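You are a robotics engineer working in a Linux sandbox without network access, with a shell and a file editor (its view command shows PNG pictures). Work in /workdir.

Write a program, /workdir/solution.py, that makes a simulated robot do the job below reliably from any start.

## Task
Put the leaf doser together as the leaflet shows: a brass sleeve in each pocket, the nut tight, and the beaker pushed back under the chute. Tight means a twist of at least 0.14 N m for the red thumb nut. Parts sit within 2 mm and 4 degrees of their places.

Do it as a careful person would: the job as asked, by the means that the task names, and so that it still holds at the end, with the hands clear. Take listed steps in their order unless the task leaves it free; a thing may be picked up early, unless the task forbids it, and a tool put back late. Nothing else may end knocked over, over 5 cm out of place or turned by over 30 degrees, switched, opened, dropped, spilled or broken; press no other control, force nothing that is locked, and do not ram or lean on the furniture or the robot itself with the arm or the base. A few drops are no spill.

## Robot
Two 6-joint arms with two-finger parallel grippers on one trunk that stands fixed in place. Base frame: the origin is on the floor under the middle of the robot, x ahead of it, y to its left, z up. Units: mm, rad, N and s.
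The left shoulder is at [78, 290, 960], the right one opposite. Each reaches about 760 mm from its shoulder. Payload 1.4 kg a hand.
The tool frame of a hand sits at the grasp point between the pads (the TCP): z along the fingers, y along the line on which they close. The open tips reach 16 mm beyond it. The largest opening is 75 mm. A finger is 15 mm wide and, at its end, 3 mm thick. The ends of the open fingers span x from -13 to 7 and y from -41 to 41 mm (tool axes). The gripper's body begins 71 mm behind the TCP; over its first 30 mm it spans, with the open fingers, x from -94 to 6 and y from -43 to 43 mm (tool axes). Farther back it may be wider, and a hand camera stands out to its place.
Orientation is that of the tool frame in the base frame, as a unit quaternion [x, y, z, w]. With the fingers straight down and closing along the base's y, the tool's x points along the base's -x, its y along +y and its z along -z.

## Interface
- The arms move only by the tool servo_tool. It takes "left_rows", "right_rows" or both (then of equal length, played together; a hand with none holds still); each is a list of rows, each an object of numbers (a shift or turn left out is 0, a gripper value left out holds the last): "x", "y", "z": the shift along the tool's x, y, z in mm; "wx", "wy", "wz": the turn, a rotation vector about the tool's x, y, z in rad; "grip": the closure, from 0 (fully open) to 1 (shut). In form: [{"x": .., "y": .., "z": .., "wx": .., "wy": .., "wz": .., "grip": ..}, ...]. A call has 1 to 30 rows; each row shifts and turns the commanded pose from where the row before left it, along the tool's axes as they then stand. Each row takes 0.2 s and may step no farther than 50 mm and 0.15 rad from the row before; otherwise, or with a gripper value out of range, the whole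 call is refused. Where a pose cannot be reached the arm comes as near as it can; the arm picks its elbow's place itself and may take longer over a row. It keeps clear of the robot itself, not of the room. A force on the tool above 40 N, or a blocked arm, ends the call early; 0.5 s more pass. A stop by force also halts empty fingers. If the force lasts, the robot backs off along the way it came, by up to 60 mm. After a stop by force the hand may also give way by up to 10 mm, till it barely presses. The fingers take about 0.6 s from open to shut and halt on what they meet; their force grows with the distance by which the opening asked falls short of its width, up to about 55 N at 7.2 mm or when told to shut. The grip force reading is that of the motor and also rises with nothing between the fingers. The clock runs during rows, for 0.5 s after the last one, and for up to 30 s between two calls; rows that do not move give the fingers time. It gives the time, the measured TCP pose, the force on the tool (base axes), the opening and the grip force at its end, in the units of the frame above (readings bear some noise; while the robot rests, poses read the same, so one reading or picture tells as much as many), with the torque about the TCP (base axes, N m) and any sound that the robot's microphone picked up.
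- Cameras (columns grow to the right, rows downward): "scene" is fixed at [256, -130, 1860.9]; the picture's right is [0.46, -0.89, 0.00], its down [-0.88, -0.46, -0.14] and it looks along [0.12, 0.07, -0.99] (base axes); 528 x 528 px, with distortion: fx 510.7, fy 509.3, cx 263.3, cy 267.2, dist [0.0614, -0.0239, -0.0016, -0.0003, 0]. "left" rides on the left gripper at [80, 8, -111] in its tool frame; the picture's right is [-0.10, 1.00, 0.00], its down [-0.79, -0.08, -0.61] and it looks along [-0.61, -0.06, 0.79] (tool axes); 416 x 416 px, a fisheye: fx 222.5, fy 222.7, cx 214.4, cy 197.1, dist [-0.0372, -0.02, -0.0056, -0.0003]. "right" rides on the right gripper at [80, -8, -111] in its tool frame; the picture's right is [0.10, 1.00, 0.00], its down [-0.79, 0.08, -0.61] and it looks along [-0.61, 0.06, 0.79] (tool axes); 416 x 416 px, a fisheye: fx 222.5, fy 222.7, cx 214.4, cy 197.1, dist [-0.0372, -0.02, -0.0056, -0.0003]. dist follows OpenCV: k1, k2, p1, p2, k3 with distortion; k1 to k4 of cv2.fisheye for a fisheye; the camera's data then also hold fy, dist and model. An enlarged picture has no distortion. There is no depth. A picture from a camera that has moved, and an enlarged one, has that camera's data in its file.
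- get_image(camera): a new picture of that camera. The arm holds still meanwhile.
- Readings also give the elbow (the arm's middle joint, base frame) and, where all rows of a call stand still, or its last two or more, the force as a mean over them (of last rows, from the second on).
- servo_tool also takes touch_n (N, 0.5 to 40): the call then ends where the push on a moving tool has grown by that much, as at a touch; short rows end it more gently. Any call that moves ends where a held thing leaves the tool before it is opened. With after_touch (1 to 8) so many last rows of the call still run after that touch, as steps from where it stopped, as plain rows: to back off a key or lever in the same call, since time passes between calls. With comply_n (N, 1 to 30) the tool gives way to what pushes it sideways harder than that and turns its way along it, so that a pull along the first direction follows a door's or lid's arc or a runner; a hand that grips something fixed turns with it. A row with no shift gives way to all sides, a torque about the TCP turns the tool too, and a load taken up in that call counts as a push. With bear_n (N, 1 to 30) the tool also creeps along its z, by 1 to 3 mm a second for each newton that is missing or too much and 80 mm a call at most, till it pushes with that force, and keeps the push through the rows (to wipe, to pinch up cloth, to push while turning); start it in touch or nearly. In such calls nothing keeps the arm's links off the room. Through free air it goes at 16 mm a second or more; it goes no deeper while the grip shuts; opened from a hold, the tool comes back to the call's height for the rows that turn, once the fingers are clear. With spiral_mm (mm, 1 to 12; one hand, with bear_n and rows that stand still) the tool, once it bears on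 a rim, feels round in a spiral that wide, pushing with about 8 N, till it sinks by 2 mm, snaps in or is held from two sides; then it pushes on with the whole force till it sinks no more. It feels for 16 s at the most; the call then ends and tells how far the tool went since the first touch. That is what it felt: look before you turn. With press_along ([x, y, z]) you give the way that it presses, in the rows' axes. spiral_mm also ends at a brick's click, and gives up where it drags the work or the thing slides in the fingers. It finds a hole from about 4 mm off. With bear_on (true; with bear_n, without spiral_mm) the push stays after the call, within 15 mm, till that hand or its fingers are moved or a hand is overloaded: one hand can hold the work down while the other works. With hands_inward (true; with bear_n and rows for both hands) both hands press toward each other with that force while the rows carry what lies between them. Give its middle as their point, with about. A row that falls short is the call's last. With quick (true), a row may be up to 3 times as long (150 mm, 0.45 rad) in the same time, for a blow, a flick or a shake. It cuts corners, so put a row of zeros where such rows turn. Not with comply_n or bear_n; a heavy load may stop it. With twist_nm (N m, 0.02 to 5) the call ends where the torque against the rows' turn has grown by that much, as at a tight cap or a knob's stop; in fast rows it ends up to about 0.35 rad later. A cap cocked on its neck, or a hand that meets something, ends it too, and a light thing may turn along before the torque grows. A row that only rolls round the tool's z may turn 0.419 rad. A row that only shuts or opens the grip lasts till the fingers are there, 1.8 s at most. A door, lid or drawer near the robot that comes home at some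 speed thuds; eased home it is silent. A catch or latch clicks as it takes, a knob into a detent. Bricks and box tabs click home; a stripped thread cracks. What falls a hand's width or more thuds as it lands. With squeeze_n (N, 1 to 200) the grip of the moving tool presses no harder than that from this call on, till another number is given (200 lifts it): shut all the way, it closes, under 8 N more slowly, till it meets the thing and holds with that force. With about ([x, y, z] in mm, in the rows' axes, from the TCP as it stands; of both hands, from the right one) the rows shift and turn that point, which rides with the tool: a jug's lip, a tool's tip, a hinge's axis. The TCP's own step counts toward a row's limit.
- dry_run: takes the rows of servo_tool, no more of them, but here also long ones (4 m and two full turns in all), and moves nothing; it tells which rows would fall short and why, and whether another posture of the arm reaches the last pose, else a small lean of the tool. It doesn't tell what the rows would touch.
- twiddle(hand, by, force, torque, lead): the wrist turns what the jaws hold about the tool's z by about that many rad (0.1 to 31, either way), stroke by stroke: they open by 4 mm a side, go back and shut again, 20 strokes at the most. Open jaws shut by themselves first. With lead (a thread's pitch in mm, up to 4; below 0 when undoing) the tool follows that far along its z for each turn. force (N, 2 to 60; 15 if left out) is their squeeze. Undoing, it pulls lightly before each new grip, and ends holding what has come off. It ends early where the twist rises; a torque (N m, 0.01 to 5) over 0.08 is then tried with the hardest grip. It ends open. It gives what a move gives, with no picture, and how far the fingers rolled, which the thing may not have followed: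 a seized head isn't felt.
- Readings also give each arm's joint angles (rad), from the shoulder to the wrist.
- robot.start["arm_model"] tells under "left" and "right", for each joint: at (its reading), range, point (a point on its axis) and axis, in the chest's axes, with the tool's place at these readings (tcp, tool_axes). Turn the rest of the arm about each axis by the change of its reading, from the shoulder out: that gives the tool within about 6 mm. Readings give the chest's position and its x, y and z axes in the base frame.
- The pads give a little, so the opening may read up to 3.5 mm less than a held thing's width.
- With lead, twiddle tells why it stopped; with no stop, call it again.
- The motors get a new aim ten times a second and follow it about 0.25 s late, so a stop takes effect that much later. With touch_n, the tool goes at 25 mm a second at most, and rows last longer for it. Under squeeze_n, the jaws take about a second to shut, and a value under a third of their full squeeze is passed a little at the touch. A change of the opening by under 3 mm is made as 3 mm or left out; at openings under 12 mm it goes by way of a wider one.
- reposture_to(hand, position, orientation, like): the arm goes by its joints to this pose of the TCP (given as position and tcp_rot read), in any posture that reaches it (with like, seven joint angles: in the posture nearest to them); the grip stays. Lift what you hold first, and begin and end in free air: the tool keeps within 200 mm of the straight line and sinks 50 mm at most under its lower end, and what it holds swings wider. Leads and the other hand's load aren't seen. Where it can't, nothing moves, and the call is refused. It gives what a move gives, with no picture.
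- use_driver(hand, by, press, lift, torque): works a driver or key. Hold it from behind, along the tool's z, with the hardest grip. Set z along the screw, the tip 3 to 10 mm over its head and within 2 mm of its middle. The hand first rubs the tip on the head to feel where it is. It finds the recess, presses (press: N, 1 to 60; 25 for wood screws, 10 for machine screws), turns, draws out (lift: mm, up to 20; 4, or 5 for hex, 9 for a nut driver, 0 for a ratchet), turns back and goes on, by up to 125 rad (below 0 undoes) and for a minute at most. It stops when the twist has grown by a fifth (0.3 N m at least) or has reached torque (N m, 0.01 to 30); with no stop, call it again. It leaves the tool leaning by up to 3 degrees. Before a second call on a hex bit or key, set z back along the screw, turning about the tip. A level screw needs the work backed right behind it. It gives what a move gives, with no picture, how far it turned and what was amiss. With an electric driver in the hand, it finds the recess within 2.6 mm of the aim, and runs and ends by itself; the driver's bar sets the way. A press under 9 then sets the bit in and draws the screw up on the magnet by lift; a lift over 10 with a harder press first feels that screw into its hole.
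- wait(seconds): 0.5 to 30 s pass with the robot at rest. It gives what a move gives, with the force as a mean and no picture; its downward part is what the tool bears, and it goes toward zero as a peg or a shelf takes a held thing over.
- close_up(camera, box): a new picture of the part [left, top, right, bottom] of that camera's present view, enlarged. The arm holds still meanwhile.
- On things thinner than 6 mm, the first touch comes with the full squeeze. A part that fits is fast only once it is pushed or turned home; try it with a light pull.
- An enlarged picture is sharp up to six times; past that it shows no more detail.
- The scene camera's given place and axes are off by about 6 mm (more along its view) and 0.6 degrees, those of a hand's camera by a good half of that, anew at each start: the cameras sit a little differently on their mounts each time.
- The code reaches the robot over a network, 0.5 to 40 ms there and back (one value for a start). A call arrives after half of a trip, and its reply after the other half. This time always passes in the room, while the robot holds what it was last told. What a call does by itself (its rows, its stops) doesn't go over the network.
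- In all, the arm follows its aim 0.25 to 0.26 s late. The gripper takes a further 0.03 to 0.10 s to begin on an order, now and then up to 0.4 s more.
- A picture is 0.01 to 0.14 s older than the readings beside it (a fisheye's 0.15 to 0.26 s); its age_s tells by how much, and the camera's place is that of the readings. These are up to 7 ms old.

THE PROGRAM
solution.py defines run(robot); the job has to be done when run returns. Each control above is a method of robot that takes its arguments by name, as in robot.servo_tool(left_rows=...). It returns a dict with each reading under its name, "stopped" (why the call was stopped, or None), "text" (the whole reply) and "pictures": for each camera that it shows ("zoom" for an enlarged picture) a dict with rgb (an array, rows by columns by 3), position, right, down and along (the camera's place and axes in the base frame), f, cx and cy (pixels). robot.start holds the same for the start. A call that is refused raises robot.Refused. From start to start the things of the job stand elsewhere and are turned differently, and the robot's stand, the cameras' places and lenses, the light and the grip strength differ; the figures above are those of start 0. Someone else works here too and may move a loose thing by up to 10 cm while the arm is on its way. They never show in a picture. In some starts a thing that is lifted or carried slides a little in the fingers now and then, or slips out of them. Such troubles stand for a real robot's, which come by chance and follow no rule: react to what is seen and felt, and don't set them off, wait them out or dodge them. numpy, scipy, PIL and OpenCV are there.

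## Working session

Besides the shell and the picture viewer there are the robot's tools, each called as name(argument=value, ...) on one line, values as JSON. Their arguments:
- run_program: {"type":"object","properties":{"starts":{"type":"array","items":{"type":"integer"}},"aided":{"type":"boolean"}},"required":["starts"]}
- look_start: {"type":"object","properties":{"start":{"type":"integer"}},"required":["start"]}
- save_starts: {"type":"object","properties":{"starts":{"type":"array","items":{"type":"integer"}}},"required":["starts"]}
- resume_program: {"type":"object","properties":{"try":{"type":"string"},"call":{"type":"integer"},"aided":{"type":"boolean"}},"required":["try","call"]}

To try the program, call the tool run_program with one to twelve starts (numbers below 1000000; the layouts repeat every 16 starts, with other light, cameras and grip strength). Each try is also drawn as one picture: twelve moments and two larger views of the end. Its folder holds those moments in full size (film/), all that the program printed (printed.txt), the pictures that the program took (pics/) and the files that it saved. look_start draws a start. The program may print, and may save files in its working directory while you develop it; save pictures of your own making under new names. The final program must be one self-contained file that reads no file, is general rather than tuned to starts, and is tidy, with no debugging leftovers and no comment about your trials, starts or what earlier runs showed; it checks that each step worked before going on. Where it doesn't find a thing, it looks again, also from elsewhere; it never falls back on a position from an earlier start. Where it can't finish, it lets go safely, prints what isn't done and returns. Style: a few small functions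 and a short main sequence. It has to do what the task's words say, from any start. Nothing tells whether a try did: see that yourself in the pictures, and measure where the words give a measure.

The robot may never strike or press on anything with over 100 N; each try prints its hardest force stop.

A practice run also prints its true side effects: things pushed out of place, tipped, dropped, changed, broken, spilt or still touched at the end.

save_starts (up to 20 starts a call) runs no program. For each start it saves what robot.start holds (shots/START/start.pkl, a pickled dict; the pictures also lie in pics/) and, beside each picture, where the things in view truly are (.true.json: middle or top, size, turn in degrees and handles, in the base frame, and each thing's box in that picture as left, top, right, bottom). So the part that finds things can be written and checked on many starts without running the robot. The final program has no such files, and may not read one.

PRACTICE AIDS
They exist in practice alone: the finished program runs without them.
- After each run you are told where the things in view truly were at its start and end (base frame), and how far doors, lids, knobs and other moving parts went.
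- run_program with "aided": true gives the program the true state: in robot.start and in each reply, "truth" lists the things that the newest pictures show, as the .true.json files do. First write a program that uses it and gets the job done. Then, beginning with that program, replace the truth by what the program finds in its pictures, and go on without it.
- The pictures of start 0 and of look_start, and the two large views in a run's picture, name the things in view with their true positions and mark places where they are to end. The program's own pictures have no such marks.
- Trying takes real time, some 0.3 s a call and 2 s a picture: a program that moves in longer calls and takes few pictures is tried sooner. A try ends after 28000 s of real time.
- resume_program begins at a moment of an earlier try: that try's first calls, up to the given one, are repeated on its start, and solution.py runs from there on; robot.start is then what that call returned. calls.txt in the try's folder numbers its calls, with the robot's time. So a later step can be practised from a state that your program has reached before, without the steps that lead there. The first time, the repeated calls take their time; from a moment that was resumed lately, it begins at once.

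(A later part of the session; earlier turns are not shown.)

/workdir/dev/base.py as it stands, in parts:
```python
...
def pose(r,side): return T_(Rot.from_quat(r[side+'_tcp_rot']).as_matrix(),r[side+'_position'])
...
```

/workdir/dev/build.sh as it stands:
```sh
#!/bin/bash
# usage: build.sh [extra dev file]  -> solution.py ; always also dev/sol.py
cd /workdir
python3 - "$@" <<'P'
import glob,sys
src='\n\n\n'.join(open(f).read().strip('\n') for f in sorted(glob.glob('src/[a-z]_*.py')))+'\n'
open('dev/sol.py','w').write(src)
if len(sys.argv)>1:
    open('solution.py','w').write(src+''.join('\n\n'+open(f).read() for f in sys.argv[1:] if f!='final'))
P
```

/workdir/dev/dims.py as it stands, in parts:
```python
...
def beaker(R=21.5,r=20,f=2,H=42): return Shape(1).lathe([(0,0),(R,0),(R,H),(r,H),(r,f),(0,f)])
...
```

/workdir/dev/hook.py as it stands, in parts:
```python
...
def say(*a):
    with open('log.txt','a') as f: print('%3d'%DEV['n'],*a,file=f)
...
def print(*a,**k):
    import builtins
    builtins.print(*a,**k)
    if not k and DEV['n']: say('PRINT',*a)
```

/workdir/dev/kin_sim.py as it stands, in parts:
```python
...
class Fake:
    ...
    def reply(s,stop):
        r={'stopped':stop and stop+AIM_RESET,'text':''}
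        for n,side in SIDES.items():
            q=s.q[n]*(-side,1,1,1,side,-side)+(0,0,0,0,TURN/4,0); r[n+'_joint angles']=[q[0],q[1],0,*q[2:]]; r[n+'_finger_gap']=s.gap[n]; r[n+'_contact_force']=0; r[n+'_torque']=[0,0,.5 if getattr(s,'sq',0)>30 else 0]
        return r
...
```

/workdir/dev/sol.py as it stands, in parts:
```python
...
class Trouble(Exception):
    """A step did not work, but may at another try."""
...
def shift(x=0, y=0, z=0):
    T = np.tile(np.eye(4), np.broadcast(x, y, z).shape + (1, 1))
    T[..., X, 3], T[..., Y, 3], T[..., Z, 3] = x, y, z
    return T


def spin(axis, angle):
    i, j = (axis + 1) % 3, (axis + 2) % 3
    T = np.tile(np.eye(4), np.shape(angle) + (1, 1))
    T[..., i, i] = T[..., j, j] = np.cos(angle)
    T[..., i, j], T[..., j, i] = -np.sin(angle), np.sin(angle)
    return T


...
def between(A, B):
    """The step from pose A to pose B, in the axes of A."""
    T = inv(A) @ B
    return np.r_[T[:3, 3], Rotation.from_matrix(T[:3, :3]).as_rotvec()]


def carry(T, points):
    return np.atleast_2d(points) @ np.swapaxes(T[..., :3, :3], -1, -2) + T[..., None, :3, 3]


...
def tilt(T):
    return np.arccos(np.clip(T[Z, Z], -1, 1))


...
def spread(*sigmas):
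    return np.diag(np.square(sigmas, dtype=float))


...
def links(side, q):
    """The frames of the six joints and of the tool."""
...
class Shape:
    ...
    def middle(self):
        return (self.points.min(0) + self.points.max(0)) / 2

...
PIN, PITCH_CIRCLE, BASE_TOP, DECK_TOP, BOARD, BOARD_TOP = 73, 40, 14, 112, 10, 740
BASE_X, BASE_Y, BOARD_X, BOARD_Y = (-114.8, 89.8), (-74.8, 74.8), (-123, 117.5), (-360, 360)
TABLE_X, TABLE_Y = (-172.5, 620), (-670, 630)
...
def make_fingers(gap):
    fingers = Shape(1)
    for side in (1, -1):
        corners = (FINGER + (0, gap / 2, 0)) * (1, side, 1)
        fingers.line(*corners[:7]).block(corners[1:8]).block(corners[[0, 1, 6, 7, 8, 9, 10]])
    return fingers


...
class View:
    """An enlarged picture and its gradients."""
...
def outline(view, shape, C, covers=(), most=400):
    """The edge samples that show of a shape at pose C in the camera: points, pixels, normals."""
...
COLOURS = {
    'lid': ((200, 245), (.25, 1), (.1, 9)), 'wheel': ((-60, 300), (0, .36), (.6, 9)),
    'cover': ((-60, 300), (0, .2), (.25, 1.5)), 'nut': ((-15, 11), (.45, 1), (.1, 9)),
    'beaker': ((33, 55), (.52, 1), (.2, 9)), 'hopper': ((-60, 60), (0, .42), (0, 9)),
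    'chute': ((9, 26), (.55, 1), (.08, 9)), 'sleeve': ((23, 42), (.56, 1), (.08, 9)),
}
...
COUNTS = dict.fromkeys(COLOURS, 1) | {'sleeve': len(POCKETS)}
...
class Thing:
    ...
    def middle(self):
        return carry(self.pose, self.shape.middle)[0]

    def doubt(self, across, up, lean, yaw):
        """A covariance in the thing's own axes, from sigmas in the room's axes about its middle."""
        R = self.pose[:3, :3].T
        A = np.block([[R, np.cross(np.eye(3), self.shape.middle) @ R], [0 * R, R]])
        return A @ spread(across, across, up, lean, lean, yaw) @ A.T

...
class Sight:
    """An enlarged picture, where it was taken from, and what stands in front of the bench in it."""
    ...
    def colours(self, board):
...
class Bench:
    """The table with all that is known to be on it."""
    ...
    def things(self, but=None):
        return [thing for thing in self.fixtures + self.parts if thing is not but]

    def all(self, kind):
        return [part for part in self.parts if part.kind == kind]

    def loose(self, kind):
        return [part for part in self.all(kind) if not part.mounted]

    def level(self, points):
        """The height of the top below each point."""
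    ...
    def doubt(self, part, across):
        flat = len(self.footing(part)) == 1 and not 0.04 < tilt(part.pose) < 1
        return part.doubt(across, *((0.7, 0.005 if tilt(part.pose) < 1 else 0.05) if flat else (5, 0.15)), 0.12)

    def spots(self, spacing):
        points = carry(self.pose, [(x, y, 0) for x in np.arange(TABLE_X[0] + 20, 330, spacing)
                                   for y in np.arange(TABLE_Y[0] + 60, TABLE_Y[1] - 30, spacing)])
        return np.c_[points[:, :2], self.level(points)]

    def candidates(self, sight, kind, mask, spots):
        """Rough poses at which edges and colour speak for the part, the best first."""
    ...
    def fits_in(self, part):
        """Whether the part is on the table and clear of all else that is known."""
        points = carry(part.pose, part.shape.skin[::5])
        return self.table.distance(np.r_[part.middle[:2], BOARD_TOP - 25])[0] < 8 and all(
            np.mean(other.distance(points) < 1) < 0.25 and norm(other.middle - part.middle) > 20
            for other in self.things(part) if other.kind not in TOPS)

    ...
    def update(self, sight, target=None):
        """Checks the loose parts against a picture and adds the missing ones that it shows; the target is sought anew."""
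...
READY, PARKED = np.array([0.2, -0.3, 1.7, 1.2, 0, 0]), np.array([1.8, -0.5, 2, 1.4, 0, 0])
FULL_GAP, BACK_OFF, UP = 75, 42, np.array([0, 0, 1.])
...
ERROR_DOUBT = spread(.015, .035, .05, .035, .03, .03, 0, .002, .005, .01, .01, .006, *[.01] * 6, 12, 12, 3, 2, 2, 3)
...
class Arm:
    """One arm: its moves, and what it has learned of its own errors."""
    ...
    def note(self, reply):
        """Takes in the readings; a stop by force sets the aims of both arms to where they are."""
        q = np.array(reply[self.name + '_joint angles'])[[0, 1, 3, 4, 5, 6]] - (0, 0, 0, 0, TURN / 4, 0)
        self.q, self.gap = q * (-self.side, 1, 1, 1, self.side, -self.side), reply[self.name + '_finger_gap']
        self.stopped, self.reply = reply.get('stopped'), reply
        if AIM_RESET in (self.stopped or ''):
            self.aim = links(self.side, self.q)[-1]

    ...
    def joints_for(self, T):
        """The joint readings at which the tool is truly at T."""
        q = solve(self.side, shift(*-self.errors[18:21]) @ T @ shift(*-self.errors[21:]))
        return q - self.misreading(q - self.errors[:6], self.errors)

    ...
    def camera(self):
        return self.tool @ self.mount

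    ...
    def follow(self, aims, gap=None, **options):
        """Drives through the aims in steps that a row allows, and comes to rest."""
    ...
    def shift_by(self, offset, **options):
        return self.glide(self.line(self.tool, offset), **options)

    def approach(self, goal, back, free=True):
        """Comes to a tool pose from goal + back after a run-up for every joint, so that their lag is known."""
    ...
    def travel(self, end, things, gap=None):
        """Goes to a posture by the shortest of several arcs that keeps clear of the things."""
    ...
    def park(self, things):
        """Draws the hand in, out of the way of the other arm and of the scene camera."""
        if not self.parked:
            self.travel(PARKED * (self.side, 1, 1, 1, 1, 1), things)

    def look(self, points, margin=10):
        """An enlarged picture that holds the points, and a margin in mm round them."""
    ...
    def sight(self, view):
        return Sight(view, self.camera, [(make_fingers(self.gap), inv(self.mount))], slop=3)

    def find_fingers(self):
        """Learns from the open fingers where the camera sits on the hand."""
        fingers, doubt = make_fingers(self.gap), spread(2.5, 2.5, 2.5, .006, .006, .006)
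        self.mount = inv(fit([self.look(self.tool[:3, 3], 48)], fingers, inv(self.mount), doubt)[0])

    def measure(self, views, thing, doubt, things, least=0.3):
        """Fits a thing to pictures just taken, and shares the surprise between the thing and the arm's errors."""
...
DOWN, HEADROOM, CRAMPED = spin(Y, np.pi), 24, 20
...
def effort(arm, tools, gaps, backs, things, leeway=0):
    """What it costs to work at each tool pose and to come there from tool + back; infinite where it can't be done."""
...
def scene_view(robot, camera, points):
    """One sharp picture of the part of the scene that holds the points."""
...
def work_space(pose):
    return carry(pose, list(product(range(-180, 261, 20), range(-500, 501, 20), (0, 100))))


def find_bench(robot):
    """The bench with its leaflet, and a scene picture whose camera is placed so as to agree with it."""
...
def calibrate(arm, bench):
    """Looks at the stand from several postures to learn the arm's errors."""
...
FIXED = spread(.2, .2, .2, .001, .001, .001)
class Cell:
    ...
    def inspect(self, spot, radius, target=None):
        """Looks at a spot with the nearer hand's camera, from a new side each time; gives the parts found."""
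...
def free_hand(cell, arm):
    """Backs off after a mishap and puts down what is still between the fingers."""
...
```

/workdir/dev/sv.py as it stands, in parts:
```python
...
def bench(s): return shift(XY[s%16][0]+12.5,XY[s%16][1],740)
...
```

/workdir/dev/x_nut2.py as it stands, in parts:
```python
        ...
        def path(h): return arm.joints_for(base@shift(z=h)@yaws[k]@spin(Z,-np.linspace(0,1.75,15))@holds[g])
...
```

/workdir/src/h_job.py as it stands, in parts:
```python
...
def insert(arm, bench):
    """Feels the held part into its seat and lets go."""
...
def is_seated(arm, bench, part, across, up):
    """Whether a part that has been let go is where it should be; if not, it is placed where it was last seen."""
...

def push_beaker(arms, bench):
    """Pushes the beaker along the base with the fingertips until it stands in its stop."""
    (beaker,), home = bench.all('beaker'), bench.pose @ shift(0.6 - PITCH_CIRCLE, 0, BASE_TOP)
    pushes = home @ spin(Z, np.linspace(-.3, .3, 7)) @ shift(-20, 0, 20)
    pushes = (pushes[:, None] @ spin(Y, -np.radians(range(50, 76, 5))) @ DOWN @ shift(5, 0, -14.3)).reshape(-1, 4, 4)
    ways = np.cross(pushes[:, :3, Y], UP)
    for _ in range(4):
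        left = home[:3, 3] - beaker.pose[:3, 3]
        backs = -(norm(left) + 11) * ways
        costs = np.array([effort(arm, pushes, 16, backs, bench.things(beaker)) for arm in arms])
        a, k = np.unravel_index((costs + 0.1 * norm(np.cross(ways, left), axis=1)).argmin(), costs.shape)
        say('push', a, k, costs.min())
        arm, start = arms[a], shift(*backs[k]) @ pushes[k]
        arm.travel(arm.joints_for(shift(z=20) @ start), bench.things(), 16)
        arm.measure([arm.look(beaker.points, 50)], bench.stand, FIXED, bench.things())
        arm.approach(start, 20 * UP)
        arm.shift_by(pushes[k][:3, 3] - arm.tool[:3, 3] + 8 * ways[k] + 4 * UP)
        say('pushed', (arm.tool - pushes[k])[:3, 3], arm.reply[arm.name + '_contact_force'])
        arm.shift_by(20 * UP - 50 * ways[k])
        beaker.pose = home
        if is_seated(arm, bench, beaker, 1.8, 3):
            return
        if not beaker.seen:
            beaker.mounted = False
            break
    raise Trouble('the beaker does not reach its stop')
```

```bash
cd /workdir && cat dev/fm.py; python3 dev/fm.py 031_start64 450 472 360
```

```text
import sys,glob,cv2,numpy as np
# fm.py run from to [size] : montage of fit overlays
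run,a,b=sys.argv[1],int(sys.argv[2]),int(sys.argv[3]); size=int(sys.argv[4]) if len(sys.argv)>4 else 300; pat=sys.argv[5] if len(sys.argv)>5 else ''
F=[f for r in sorted(glob.glob('/workdir/runs/'+run)) for f in sorted(glob.glob(r+'/fits/*%s*.jpg'%pat)) if a<=int(f.split('/')[-1].split('_')[0])<=b]
n=min(len(F),1500//size); I=[cv2.resize(cv2.imread(f),(size,size),interpolation=cv2.INTER_AREA) for f in F[:n*(1300//size)]]; I+=[0*I[0]]*(-len(I)%n)
cv2.imwrite('/workdir/pics/a.png',np.vstack([np.hstack(I[i:i+n]) for i in range(0,len(I),n)])); print(len(F))
18
```

View /workdir/pics/a.png

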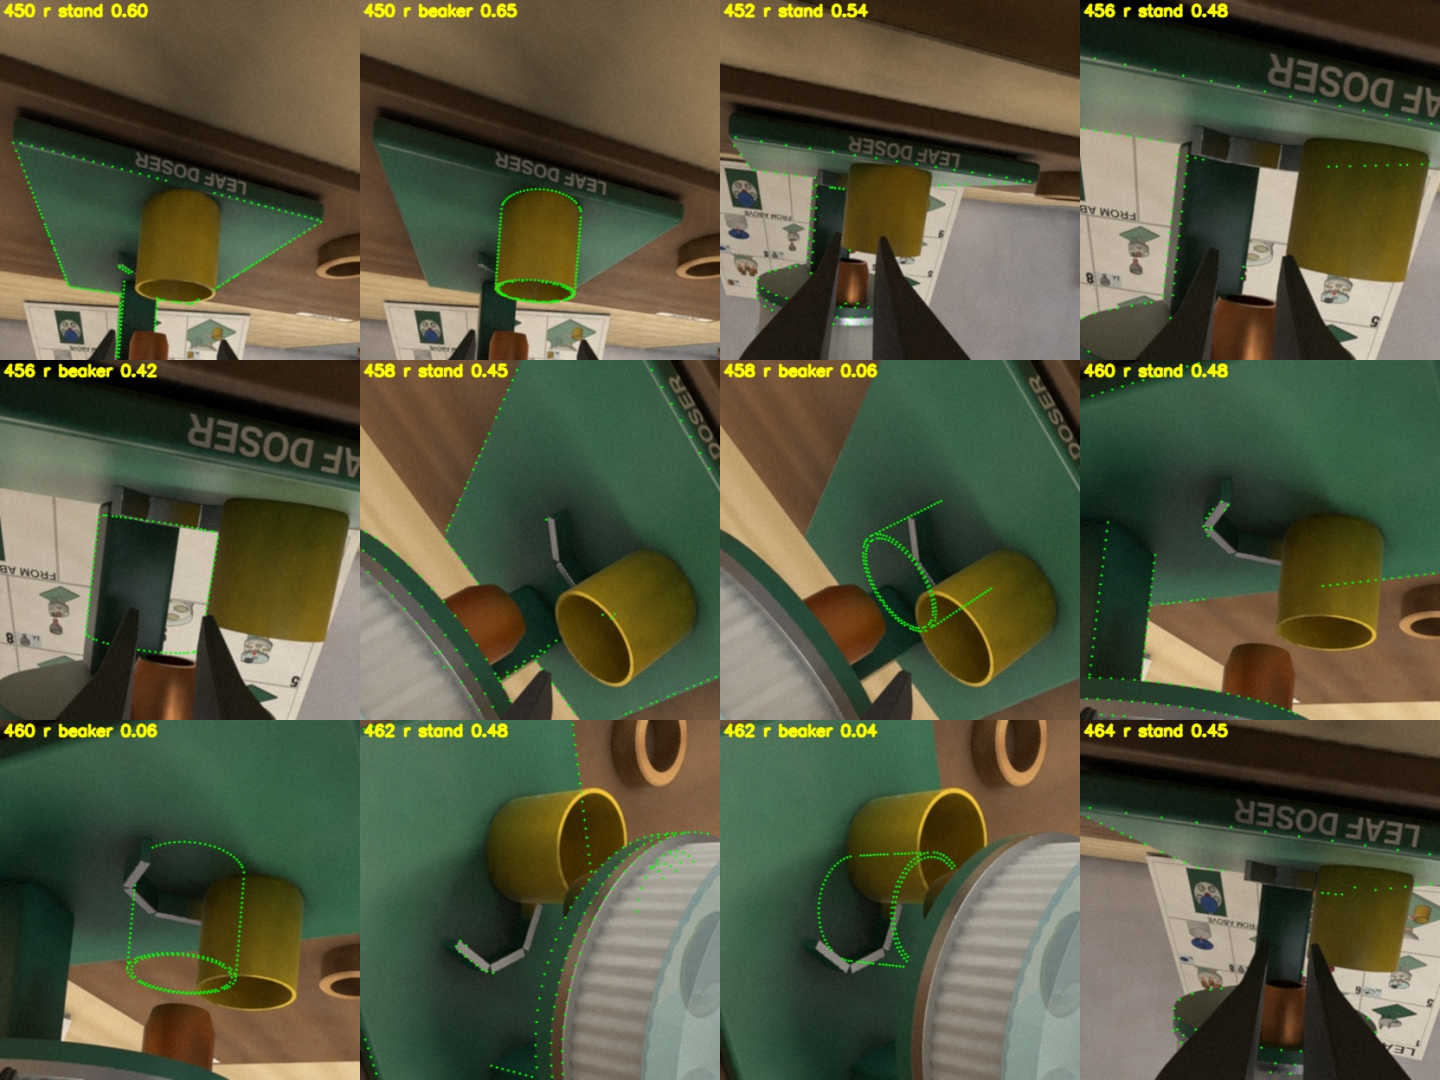

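```bash
cd /workdir && export OMP_NUM_THREADS=1 && python3 - <<'P'
import sys; sys.path.insert(0,'dev'); from ed import sub
s=open('src/h_job.py').read(); i=s.index('def push_beaker')
s=s[:i]+'''def push_beaker(arms, bench):
    """Pushes the beaker along the base with the fingertips until it stands in its stop."""
    (beaker,), home = bench.all('beaker'), bench.pose @ shift(0.6 - PITCH_CIRCLE, 0, BASE_TOP)
    pushes = home @ spin(Z, np.linspace(-.3, .3, 7)) @ shift(-18, 0, 20)
    pushes = (pushes[:, None] @ spin(Y, -np.radians(range(50, 76, 5))) @ DOWN @ shift(5, 0, -14.3)).reshape(-1, 4, 4)

    def back():
        return (beaker.pose - home)[:3, 3] * (1, 1, 0) - 11 * home[:3, X]
    for _ in range(3):
        costs = np.array([effort(arm, pushes, 24, back(), bench.things(beaker)) for arm in arms])
        a, k = np.unravel_index((costs + 10 * (pushes[:, :3, Y] @ back() / norm(back())) ** 2).argmin(), costs.shape)
        arm, end = arms[a], pushes[k]
        say('push', a, k, costs.min())
        arm.travel(arm.joints_for(shift(*back() + 20 * UP) @ end), bench.things(), 24)
        views = [arm.look(beaker.points, 50)]
        arm.measure(views, bench.stand, FIXED, bench.things())
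        if not arm.measure(views, beaker, beaker.doubt(2, 0.3, .003, .01), bench.things()):
            break
        way = -back() / norm(back())
        arm.approach(shift(*back()) @ end, 20 * UP)
        arm.shift_by((end - arm.tool)[:3, 3] + 8 * way + 4 * UP)
        say('pushed', (arm.tool - end)[:3, 3], arm.reply[arm.name + '_contact_force'])
        arm.shift_by(20 * UP - 50 * way)
        beaker.pose = home
        if is_seated(arm, bench, beaker, 1.8, 3):
            return
        if not beaker.seen or norm(between(home, beaker.pose)[1:3]) > 7:
            break
    beaker.mounted = False
    raise Trouble('the beaker does not reach its stop')
'''
open('src/h_job.py','w').write(s)
P
grep -v ' app ' runs/031_start74/log.txt | grep -n 'update' | tail -12 | cut -c1-200; python3 dev/fm.py 031_start74 540 600 480 update
```

```text
339:589 update 7s None ->  missing ['hopper']
340:604 update 18s None -> beaker [ 527. -252.  761.] tilt 0 az 176 0.78; hopper [ 669. -530.  761.] tilt 72 az 60 0.47 missing []
341:606 update 7s hopper [ 669. -530.  761.] tilt 72 az 60 ->  missing ['hopper']
342:608 update 17s None ->  missing ['hopper']
343:613 update 9s None ->  missing ['hopper']
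344:617 update 6s None ->  missing ['hopper']
345:620 update 7s None ->  missing ['hopper']
346:623 update 7s None ->  missing ['hopper']
347:627 update 17s None ->  missing ['hopper']
348:631 update 6s None ->  missing ['hopper']
349:634 update 7s None ->  missing ['hopper']
350:649 update 18s None -> hopper [ 669. -530.  761.] tilt 72 az 60 0.47 missing []
11
```

View /workdir/pics/a.png

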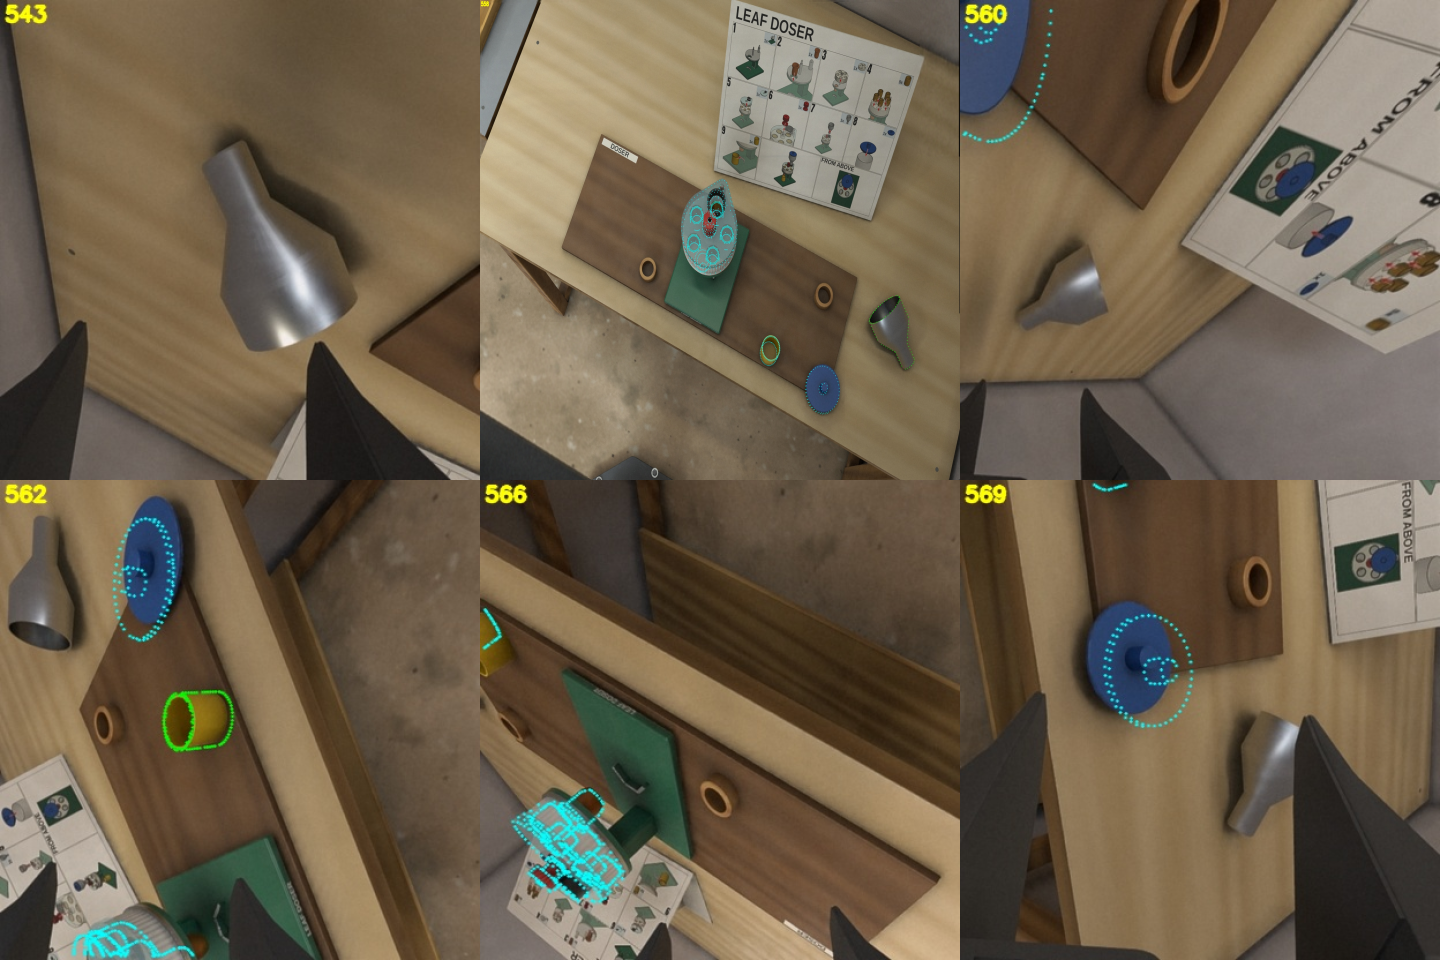

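```bash
cd /workdir && export OMP_NUM_THREADS=1 && dev/build.sh && cat > dev/t_upd.py <<'P'
# t_upd.py RUN:call[:kind] ... replays Bench.update
import sys,glob,pickle,time
exec(open('/workdir/dev/sol.py').read()); np.set_printoptions(precision=1,suppress=True,linewidth=200); cv2.setNumThreads(1)
def describe(p): return '%s %s tilt %.0f az %.0f'%(p.kind,p.middle.round(),np.degrees(tilt(p.pose)),np.degrees(np.arctan2(p.pose[1,2],p.pose[0,2])))
def load(f):
    d=pickle.load(open(f,'rb')); v=View(dict(rgb=cv2.imdecode(d['png'],1),f=d['f'],cx=d['cx'],cy=d['cy']))
    s=Sight(v,d['camera'],[(make_fingers(75),T) for T in d['covers']],3 if d['covers'] else 0); b=Bench(d['bench']); b.fixtures.append(Thing('leaflet',d['leaflet'])); t=None
    for k,T,m,tg in d['before']:
        p=Thing(k,T); p.mounted=m; b.parts.append(p); t=p if tg else t
    return s,b,t
if __name__=='__main__':
  ims=[]
  for a in sys.argv[1:]:
    run,call,kind=a.split(':'); s,b,t=load(glob.glob('/workdir/runs/%s/fits/%03d_*update.pkl'%(run,int(call)))[0])
    t0=time.time(); r=b.update(s,t); print(a,'%.0fs'%(time.time()-t0),t and describe(t),'->',[describe(p) for p in r])
    im=s.view.rgb.copy(); J=sorted(b.judged.get(kind,[]),key=lambda p:-p[0])
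    for sc,p in J[:5]: print('   %.2f'%sc,describe(p),b.fits_in(p))
    for (sc,p),c in zip(J,((0,255,0),(255,0,0))):
        for x,y in outline(s.view,p.shape,inv(s.camera)@p.pose)[1]: cv2.circle(im,(int(x),int(y)),1,c,-1)
    m=cv2.inRange(s.colours(b.board),*np.array(COLOURS[kind],np.float32).T.copy())
    ims.append(np.vstack([cv2.resize(im,(450,450)),cv2.resize(np.dstack([m]*3),(450,450))]))
  cv2.imwrite('/workdir/pics/a.png',np.hstack(ims)[...,::-1])
P
python3 dev/t_upd.py 031_start74:543:hopper 031_start74:560:hopper 031_start74:562:hopper; grep -v ' app ' runs/031_start74/log.txt | awk '$1>=515 && $1<=562' | cut -c1-170
```

```text
031_start74:543:hopper 6s hopper [ 681. -534.  762.] tilt 72 az 58 -> []
   0.24 hopper [ 634. -520.  763.] tilt 71 az 58 True
   0.16 hopper [ 613. -493.  767.] tilt 66 az 92 True
   0.14 hopper [ 682. -364.  775.] tilt 68 az 114 True
   0.12 hopper [ 593. -499.  765.] tilt 68 az 84 True
   0.12 hopper [ 670. -377.  772.] tilt 71 az -145 True
031_start74:560:hopper 4s hopper [ 669. -530.  761.] tilt 72 az 60 -> []
   0.32 hopper [ 631. -516.  762.] tilt 72 az 61 True
   0.30 hopper [ 811. -292.  764.] tilt 69 az 114 True
   0.21 hopper [ 844. -292.  761.] tilt 72 az 167 True
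   0.18 hopper [ 668. -536.  762.] tilt 72 az 63 True
   0.18 hopper [ 808. -272.  763.] tilt 70 az -85 True
031_start74:562:hopper 8s None -> []
   0.34 hopper [ 634. -517.  760.] tilt 74 az 58 True
   0.26 hopper [ 622. -504.  762.] tilt 71 az 57 True
   0.25 hopper [ 688. -492.  764.] tilt 69 az 166 True
   0.25 hopper [ 647. -529.  763.] tilt 70 az 101 True
   0.23 hopper [ 666. -475.  765.] tilt 68 az 165 True
515   fit r hopper 0.62 [ 0.7  1.5  3.7  0.9 -1.6  0.2] sd [8.1 5.9 4.5 3.6 6.3 3.4] -> [0.8 0.5 0.3 0.4 0.4 3. ]
521   fit r held hopper 0.08 [ 0.4  4.2 17.4  2.1  5.3 -0.6] sd [14.4  3.3  6.1  1.7  6.9  1.7] -> [2.8 2.2 1.1 1.1 1.  1.7]
521 PRINT the hopper is not in the fingers
525 update 7s hopper [ 647. -478.  788.] tilt 0 az 0 -> hopper [ 672. -532.  762.] tilt 72 az 68 0.68 missing []
525 plan hopper right pitch 58 gap 25.0 stage False 0s
527   fit r hopper 0.64 [-11.2   1.2  -0.7   0.3   0.5   0.1] sd [8.8 5.1 5.3 3.  6.6 3.6] -> [0.5 0.4 0.3 0.3 0.3 3.1]
533   fit r held hopper 0.04 [-5.2 -0.9  5.4 -0.3  4.4 -0.1] sd [16.   3.8  6.3  1.7  6.9  1.7] -> [6.3 2.7 3.2 1.2 3.  1.7]
533 PRINT the hopper is not in the fingers
537 update 8s hopper [ 712. -490.  788.] tilt 0 az 0 -> hopper [ 676. -534.  762.] tilt 72 az 61 0.49 missing []
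537 plan hopper right pitch 58 gap 25.0 stage False 0s
540   fit r hopper 0.52 [ 13.2 -17.7  14.6   1.4   1.4  -3.6] sd [8.6 4.5 5.3 3.  6.6 3.6] -> [1.2 0.5 0.5 0.5 0.7 3.1]
540 PRINT the hopper cannot be gripped as planned
543 update 7s hopper [ 681. -534.  762.] tilt 72 az 58 ->  missing ['hopper']
558 update 10s None -> hopper [ 669. -530.  761.] tilt 72 az 60 0.47 missing []
560 update 8s hopper [ 669. -530.  761.] tilt 72 az 60 ->  missing ['hopper']
562 update 14s None -> beaker [ 502. -253.  764.] tilt 8 az -32 0.47 missing ['hopper']
```

View /workdir/pics/a.png

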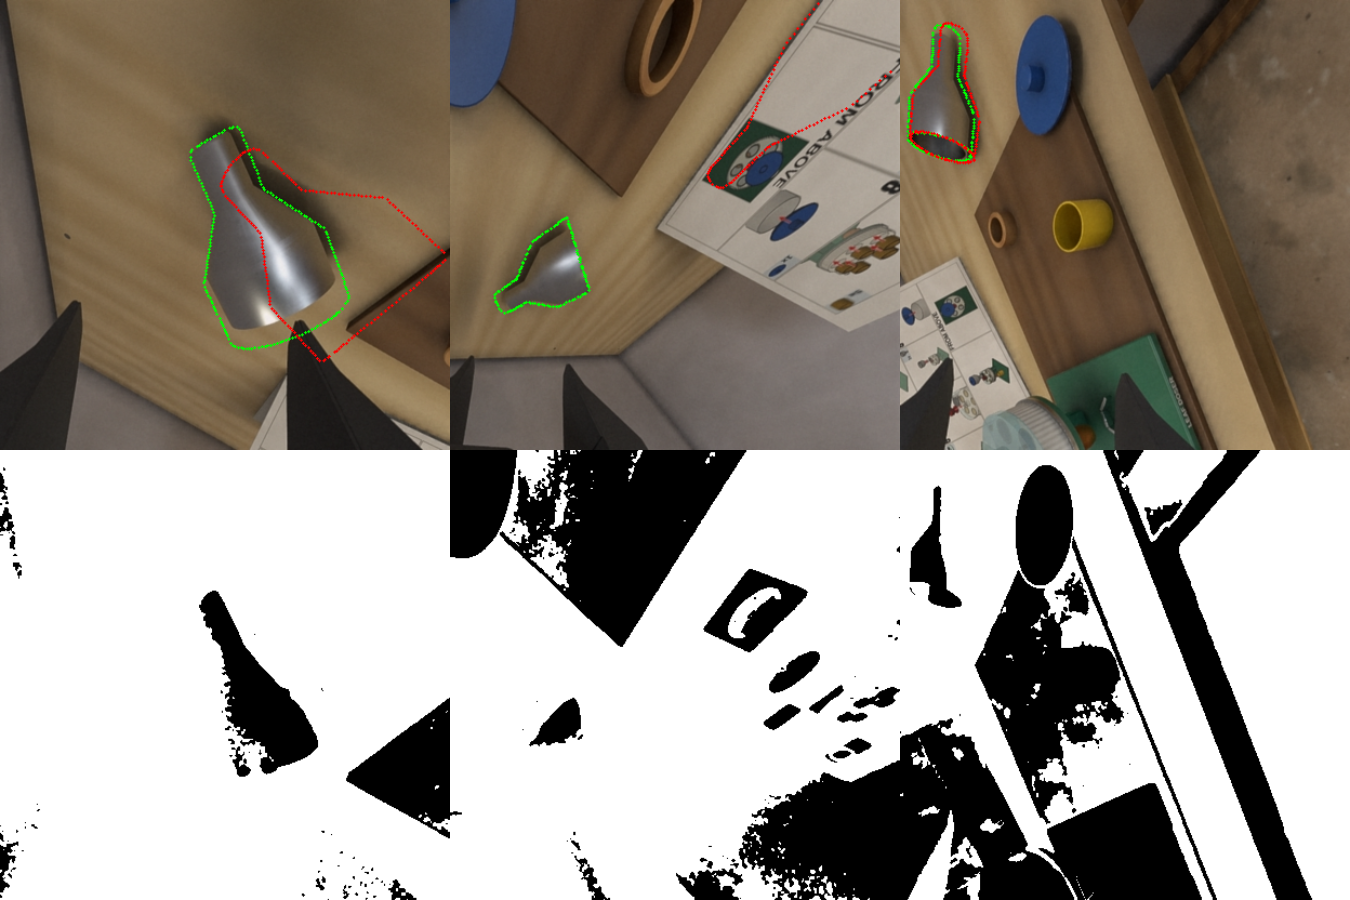

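```bash
cd /workdir && export OMP_NUM_THREADS=1 && python3 - <<'P'
import pickle,numpy as np
L=pickle.load(open('runs/031_start74/log.pkl','rb'))
for n,name,kw,r in L:
    if 524<=n<=545 and name!='close_up': print(n,name,len(kw.get('right_rows',[])),r['right_position'],r['right_contact_force'],r['right_torque'],r['right_finger_gap'],(r.get('stopped') or '')[:60],'REACH' if 'out of reach' in r['text'] else '')
P
python3 dev/fm.py 031_start74 512 541 360
```

```text
524 servo_tool 16 [576.9, -355.5, 922.8] [-4.3, -1.5, -0.5] [-0.01, 0.03, 0.03] 75.0  
526 servo_tool 12 [679.4, -466.2, 835.6] [-1.6, 1.0, 0.9] [0.02, -0.02, -0.04] 25.5  
528 servo_tool 17 [691.5, -497.8, 813.7] [-8.3, 0.3, 3.9] [0.04, -0.07, -0.08] 25.5  
529 servo_tool 19 [689.5, -499.1, 819.1] [-4.1, 1.5, 2.0] [-0.01, -0.03, -0.01] 25.5  
530 servo_tool 18 [689.0, -495.3, 825.7] [-3.2, 1.4, 1.1] [0.0, -0.04, -0.07] 25.5  
531 servo_tool 3 [688.9, -495.4, 825.7] [-2.4, 0.9, 1.5] [-0.01, -0.06, -0.02] 0.0  
532 servo_tool 10 [703.5, -496.1, 876.1] [1.9, 0.2, -2.6] [0.01, -0.04, -0.02] 0.0  
534 servo_tool 9 [708.0, -495.6, 903.0] [-0.3, 0.4, -1.2] [0.0, -0.07, 0.0] 0.0  
535 servo_tool 3 [708.3, -495.5, 903.9] [2.9, -0.8, -0.9] [-0.02, -0.02, -0.02] 16.0  
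536 servo_tool 15 [557.4, -495.5, 941.2] [-6.8, 2.1, -1.7] [-0.05, -0.02, 0.03] 75.0  
538 servo_tool 14 [562.1, -496.2, 946.3] [1.7, -0.5, 1.0] [0.03, 0.0, 0.02] 24.9  REACH
539 reposture_to 0 [677.5, -468.3, 840.1] [-2.8, 0.2, 1.7] [0.04, -0.05, 0.02] 24.9  
541 servo_tool 9 [675.2, -468.0, 871.1] [3.4, -0.5, -1.1] [0.04, -0.05, -0.02] 24.9  
542 servo_tool 14 [569.6, -533.6, 906.0] [1.4, -0.2, -1.5] [-0.06, 0.01, 0.0] 75.0  
544 servo_tool 27 [24.8, -446.3, 1026.8] [0.9, -0.4, 0.7] [-0.03, 0.03, 0.03] 75.0  
8
```

View /workdir/pics/a.png

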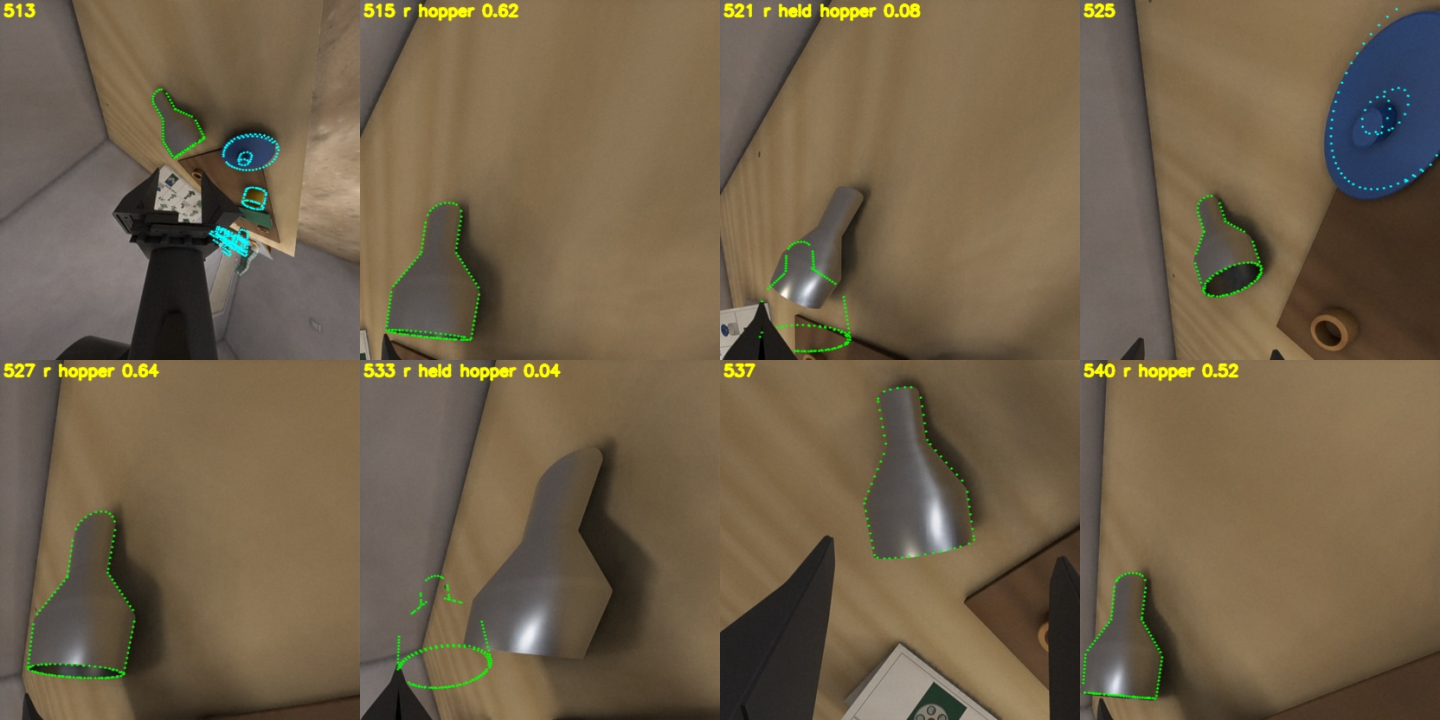

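```bash
cd /workdir && export OMP_NUM_THREADS=1 && python3 - <<'P'
import pickle,numpy as np
np.set_printoptions(precision=3,suppress=True,linewidth=200)
L=pickle.load(open('runs/031_start74/log.pkl','rb'))
for n,name,kw,r in L:
    if 536<=n<=543: print(n,name,r.get('time_s'),r.get('right_joint angles'),r['cam'][:3,3] if 'cam' in r else '')
    if n in(538,539): print(r['text'][:420])
P
```

```text
536 servo_tool 1470.6 [-0.258, 1.019, 0.0, 0.501, 1.314, 1.742, -0.902] 
537 close_up None None [ 469.9 -522.8 1043.6]
538 servo_tool 1480.2 [-0.257, 1.098, 0.0, 0.326, 1.398, 1.742, -0.902] 
time_s: 1480.2
left_position: [27.0, 444.9, 1024.9]
left_tcp_rot: [0.777, -0.618, -0.095, -0.074]
left_contact_force: [-0.1, 0.1, 0.7]
left_torque: [-0.03, 0.02, -0.03]
left_finger_gap: 75.0
left_gripper_force: 0.1
left_joint angles: [-1.794, -0.499, 0.0, 2.0, 1.4, 1.573, 0.003]
left_elbow: [83.8, 195.9, 1191.9]
right_position: [562.1, -496.2, 946.3]
right_tcp_rot: [-0.299, 0.937, -0.157, 0.086]
right_contact_force: 
539 reposture_to 1481.6 [-0.016, 1.323, 0.0, 0.981, -0.41, 2.548, -0.993] 
time_s: 1481.6
left_position: [27.0, 444.9, 1024.9]
left_tcp_rot: [0.777, -0.618, -0.095, -0.074]
left_contact_force: [0.9, 0.4, -0.8]
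left_torque: [-0.01, -0.01, 0.03]
left_finger_gap: 75.0
left_gripper_force: 0.0
left_joint angles: [-1.794, -0.499, 0.0, 2.0, 1.4, 1.573, 0.003]
left_elbow: [83.8, 195.9, 1191.9]
right_position: [677.5, -468.3, 840.1]
right_tcp_rot: [-0.094, 0.761, -0.583, 0.268]
right_contact_force: 
540 close_up None None [ 551.7 -414.8  843.3]
541 servo_tool 1484.2 [-0.016, 1.237, 0.0, 1.025, -0.37, 2.553, -0.995] 
542 servo_tool 1488.0 [-0.365, 0.777, 0.0, 1.133, 0.639, 1.635, -0.618] 
543 close_up None None [ 446.9 -536.   966.9]
```

```bash
cd /workdir && export OMP_NUM_THREADS=1 && python3 - <<'P'
import pickle
exec(open('dev/sol.py').read()); np.set_printoptions(precision=1,suppress=True,linewidth=200)
L={n:r for n,_,_,r in pickle.load(open('runs/031_start74/log.pkl','rb'))}
class R: start=pickle.load(open('runs/031_start74/start.pkl','rb'))
a=Arm(R,'right',[])
for n in (526,536,539,542):
    a.note(L[n]); e=between(links(-1,a.q)[-1]@a.mount,L[n+1]['cam']); print(n,e[:3],np.degrees(e[3:]))
P
```

```text
526 [ 0.5 -1.2  0. ] [ 0. -0.  0.]
536 [-0.1 -0.9 -0.3] [ 0.1 -0.  -0. ]
539 [-0.2 -0.8  0.2] [-0.  -0.1  0. ]
542 [-0.2 -0.5 -0.5] [-0.  -0.1  0. ]
```

```bash
cd /workdir && export OMP_NUM_THREADS=1 && python3 - <<'P'
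import sys; sys.path.insert(0,'dev'); from ed import sub
sub('e',"""            self.note(self.robot.reposture_to(
                hand=self.name, position=T[:3, 3].tolist(), like=self.reply[self.name + '_joint angles'],
                orientation=Rotation.from_matrix(T[:3, :3]).as_quat().tolist()))
            self.aim = self.aim if self.stopped else T
            return True
""","""            self.note(self.robot.reposture_to(
                hand=self.name, position=T[:3, 3].tolist(), like=self.reply[self.name + '_joint angles'],
                orientation=Rotation.from_matrix(T[:3, :3]).as_quat().tolist()))
            if not self.stopped:
                self.aim = T
                self.note(self.robot.wait(seconds=1))
            return True
""")
sub('e',"""READY, PARKED = np.array([0.2, -0.3, 1.7, 1.2, 0, 0]), np.array([1.8, -0.5, 2, 1.4, 0, 0])
""","""READY, PARKED, DUCKED = np.array([(0.2, -0.3, 1.7, 1.2, 0, 0), (1.8, -0.5, 2, 1.4, 0, 0), (2.4, 1, 0.9, 0.1, 0, 0)])
""")
sub('e',"""        self.errors, self.doubt, self.sag = np.zeros(len(ERROR_DOUBT)), ERROR_DOUBT.copy(), np.zeros(6)
        self.held, self.grasp = None, None
""","""        self.errors, self.doubt, self.sag = np.zeros(len(ERROR_DOUBT)), ERROR_DOUBT.copy(), np.zeros(6)
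        self.held, self.grasp = None, None

    def mirrored(self, posture):
        return posture * (self.side, 1, 1, 1, 1, 1)
""")
sub('e',"""        \"\"\"Draws the hand in, out of the way of the other arm and of the scene camera.\"\"\"
        if not self.parked:
            self.travel(PARKED * (self.side, 1, 1, 1, 1, 1), things)
""","""        \"\"\"Draws the hand in, out of the way of the other arm.\"\"\"
        if not self.parked:
            self.travel(self.mirrored(PARKED), things)
""")
sub('a',"from contextlib import suppress","from contextlib import contextmanager, suppress")
sub('d',"'hopper': ((-60, 60), (0, .42), (0, 9))","'hopper': ((-60, 300), (0, .42), (0, 9))")
# parts that have fallen onto the doser
sub('d',"""TOPS = ('table', 'board')
""","""TOPS, GREY = ('table', 'board'), ('wheel', 'cover', 'hopper')
ROOFS = {'stand': DECK_TOP, 'wheel': 142, 'cover': 154.4}
""")
sub('d',"""        x, y, _ = carry(inv(self.pose), points).T

        def over(xs, ys):
            return (x > xs[0]) & (x < xs[1]) & (y > ys[0]) & (y < ys[1])
        return BOARD_TOP + np.select([over(BASE_X, BASE_Y), over(BOARD_X, BOARD_Y), over(TABLE_X, TABLE_Y)],
                                     [BASE_TOP, 0, -BOARD], -BOARD - 0.5)
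""","""        x, y, z = carry(inv(self.pose), points).T
        roof = max([DECK_TOP] + [ROOFS.get(part.kind, 0) for part in self.parts if part.mounted])

        def over(xs, ys):
            return (x > xs[0]) & (x < xs[1]) & (y > ys[0]) & (y < ys[1])
        return BOARD_TOP + np.select([(np.hypot(x, y) < 62) & (z > roof - 12), over(BASE_X, BASE_Y), over(BOARD_X, BOARD_Y),
                                      over(TABLE_X, TABLE_Y)], [roof, BASE_TOP, 0, -BOARD], -BOARD - 0.5)
""")
sub('d',"ROOFS = {'stand': DECK_TOP, 'wheel': 142, 'cover': 154.4}","ROOFS = {'wheel': 142, 'cover': 154.4}")
sub('d',"""    def spots(self, spacing):
        points = carry(self.pose, [(x, y, 0) for x in np.arange(TABLE_X[0] + 20, 330, spacing)
                                   for y in np.arange(TABLE_Y[0] + 60, TABLE_Y[1] - 30, spacing)])
        return np.c_[points[:, :2], self.level(points)]
""","""    def spots(self, spacing, on_doser=False):
        points = [(x, y, 0) for x in np.arange(TABLE_X[0] + 20, 330, spacing)
                  for y in np.arange(TABLE_Y[0] + 60, TABLE_Y[1] - 30, spacing)]
        points = carry(self.pose, points + on_doser * list(product((-25, 25), (-25, 25), [200])))
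        return np.c_[points[:, :2], self.level(points)]
""")
sub('d',"""            if corners[:, Z].min() > 15:
""","""            if corners[:, Z].min() > 15 and (kind in GREY or not thing.mounted or thing.kind not in ROOFS):
""")
sub('d',"""        for rough, T in self.candidates(sight, kind, mask, self.spots(70 if sight.camera[Z, 3] > 1300 else 45)):
""","""        spots = self.spots(70 if sight.camera[Z, 3] > 1300 else 45, kind not in GREY)
        for rough, T in self.candidates(sight, kind, mask, spots):
""")
sub('d',"""    def loose(self, kind):
        return [part for part in self.all(kind) if not part.mounted]
""","""    def loose(self, kind):
        return [part for part in self.all(kind) if not part.mounted]

    def missing(self):
        return [kind for kind in COUNTS if len(self.all(kind)) < COUNTS[kind]]
""")
sub('g',"""    \"\"\"Looks at the stand from several postures to learn the arm's errors.\"\"\"
    target, postures = Thing('stand and board', bench.pose), []
""","""    \"\"\"Looks at the stand from several postures to learn the arm's errors afresh.\"\"\"
    target, postures = Thing('stand and board', bench.pose), []
    arm.doubt = ERROR_DOUBT.copy()
""")
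sub('g',"""    def get_ready(self):
        for arm in self.arms:
            arm.follow([READY * (arm.side, 1, 1, 1, 1, 1)], FULL_GAP)
            arm.find_fingers()
            arm.park([])
        self.bench, sight = find_bench(self.robot)
        self.camera = sight.camera
        self.bench.update(sight)
        for arm in self.arms:
            calibrate(arm, self.bench)

    def survey(self):
        for arm in self.arms:
            arm.park(self.bench.things())
        self.bench.update(Sight(scene_view(self.robot, self.camera, work_space(self.bench.pose)), self.camera))
""","""    @contextmanager
    def clear_view(self, things):
        \"\"\"Keeps the arms out of the scene camera's way; an arm ducks where that looks over its shoulder.\"\"\"
        x, y, _ = self.robot.start['pictures']['scene']['position']
        ducking = [arm for arm in self.arms if x < -250 and y * arm.side > 400]
        for arm in self.arms:
            arm.park(things)
        try:
            for arm in ducking:
                arm.follow([arm.mirrored(DUCKED)])
            yield
        finally:
            for arm in ducking:
                arm.follow([arm.mirrored(PARKED)])

    def get_ready(self):
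        for arm in self.arms:
            arm.follow([arm.mirrored(READY)], FULL_GAP)
            arm.find_fingers()
            arm.park([])
        with self.clear_view([]):
            self.bench, sight = find_bench(self.robot)
        self.camera = sight.camera
        self.bench.update(sight)
        for arm in self.arms:
            calibrate(arm, self.bench)
        for spot in carry(self.bench.pose, SWEEP):
            if self.bench.missing():
                self.inspect(spot, 170)

    def survey(self):
        \"\"\"Takes stock anew, of the parts and of the arms' errors.\"\"\"
        with self.clear_view(self.bench.things()):
            self.bench.update(Sight(scene_view(self.robot, self.camera, work_space(self.bench.pose)), self.camera))
        for arm in self.arms:
            calibrate(arm, self.bench)
""")
sub('g',"""        sweep = carry(bench.pose, list(product((-60, 140), (-150, 150, -400, 400), [0])))
""","""        sweep = carry(bench.pose, SWEEP)
""")
sub('g',"""FIXED = spread(.2, .2, .2, .001, .001, .001)


class Cell""","""class Cell""")
sub('g',"""# --------------------------------------------------------------- surveying
""","""# --------------------------------------------------------------- surveying

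FIXED = spread(.2, .2, .2, .001, .001, .001)
SWEEP = [*product((-60, 140), (-150, 150, -400, 400), [0]), (0, 0, DECK_TOP)]

""")
sub('i',"""                free_hand(cell, arm)
            return action()
""","""                free_hand(cell, arm)
            if cell.bench and cell.mishaps % 3 == 2 and cell.mishaps > 2:
                cell.survey()
            return action()
""")
sub('i',"if cell.bench and cell.mishaps % 3 == 2 and cell.mishaps > 2:","if cell.bench and cell.mishaps in (4, 7):")
P
dev/build.sh; python3 dev/t_upd.py 031_start74:560:hopper 031_start74:562:hopper; grep -n 'update' runs/031_start70/log.txt | tail -22 | cut -c1-150 | head -12
```

```text
031_start74:560:hopper 9s hopper [ 669. -530.  761.] tilt 72 az 60 -> []
   0.32 hopper [ 631. -516.  762.] tilt 72 az 61 True
   0.31 hopper [ 811. -292.  764.] tilt 69 az 114 True
   0.22 hopper [ 845. -291.  762.] tilt 72 az 167 True
   0.20 hopper [ 795. -271.  764.] tilt 69 az -59 True
   0.19 hopper [ 668. -536.  761.] tilt 72 az 63 True
031_start74:562:hopper 14s None -> ['beaker [ 502. -252.  764.] tilt 8 az -34']
   0.34 hopper [ 633. -517.  760.] tilt 74 az 58 True
   0.26 hopper [ 688. -492.  764.] tilt 69 az 166 True
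   0.23 hopper [ 666. -475.  765.] tilt 68 az 165 True
   0.23 hopper [ 647. -529.  763.] tilt 70 az 100 True
   0.22 hopper [ 658. -503.  789.] tilt 178 az -120 True
181:187 update 7s cover [ 538. -126.  754.] tilt 0 az -171 -> cover [ 535. -126.  754.] tilt 0 az -68 0.64 missing []
205:208 update 1s nut [346. -70. 745.] tilt 91 az 177 -> nut [342. -72. 746.] tilt 92 az -178 0.39 missing []
232:236 update 2s nut [509.  45. 918.] tilt 0 az 0 ->  missing ['nut']
233:253 update 2s None ->  missing ['nut']
234:256 update 0s None ->  missing ['nut']
235:260 update 0s None ->  missing ['nut']
236:263 update 0s None ->  missing ['nut']
237:266 update 0s None ->  missing ['nut']
238:270 update 0s None ->  missing ['nut']
239:275 update 0s None ->  missing ['nut']
240:280 update 0s None ->  missing ['nut']
241:284 update 0s None ->  missing ['nut']
```

```bash
cd /workdir && export OMP_NUM_THREADS=1 && python3 - <<'P'
import sys; sys.path.insert(0,'dev'); from ed import sub
sub('d',"""            if corners[:, Z].min() > 15 and (kind in GREY or not thing.mounted or thing.kind not in ROOFS):
""","""            corners = corners[corners[:, Z] > 15]
            if len(corners) and (kind in GREY or not thing.mounted or thing.kind not in ROOFS):
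""")
P
dev/build.sh; python3 dev/t_upd.py 031_start70:236:nut 031_start70:253:nut 031_start70:256:nut
```

```text
031_start70:236:nut 3s nut [509.  45. 918.] tilt 0 az 0 -> ['nut [520.   9. 910.] tilt 90 az -53']
   0.55 nut [520.   9. 910.] tilt 90 az -53 True
   0.51 nut [520.   9. 910.] tilt 90 az -51 False
   0.51 nut [519.   9. 910.] tilt 88 az 129 False
   0.46 nut [520.   9. 910.] tilt 88 az 131 False
   0.25 nut [712. -79. 745.] tilt 90 az 105 True
031_start70:253:nut 4s None -> []
   0.23 nut [518.  10. 910.] tilt 90 az -54 True
   0.17 nut [525.  11. 910.] tilt 92 az 128 True
   0.08 nut [512.  18. 910.] tilt 89 az 126 True
   0.06 nut [521.  10. 910.] tilt 0 az 127 True
   0.00 nut [548.  24. 769.] tilt 90 az -60 True
031_start70:256:nut 2s None -> []
   0.09 nut [519.  21. 910.] tilt 89 az 59 True
   0.00 nut [670. 254. 745.] tilt 90 az -120 True
   0.00 nut [674. 257. 745.] tilt 90 az 30 True
   0.00 nut [649. 273. 745.] tilt 90 az -45 True
   0.00 nut [635. 245. 755.] tilt 90 az 120 True
```

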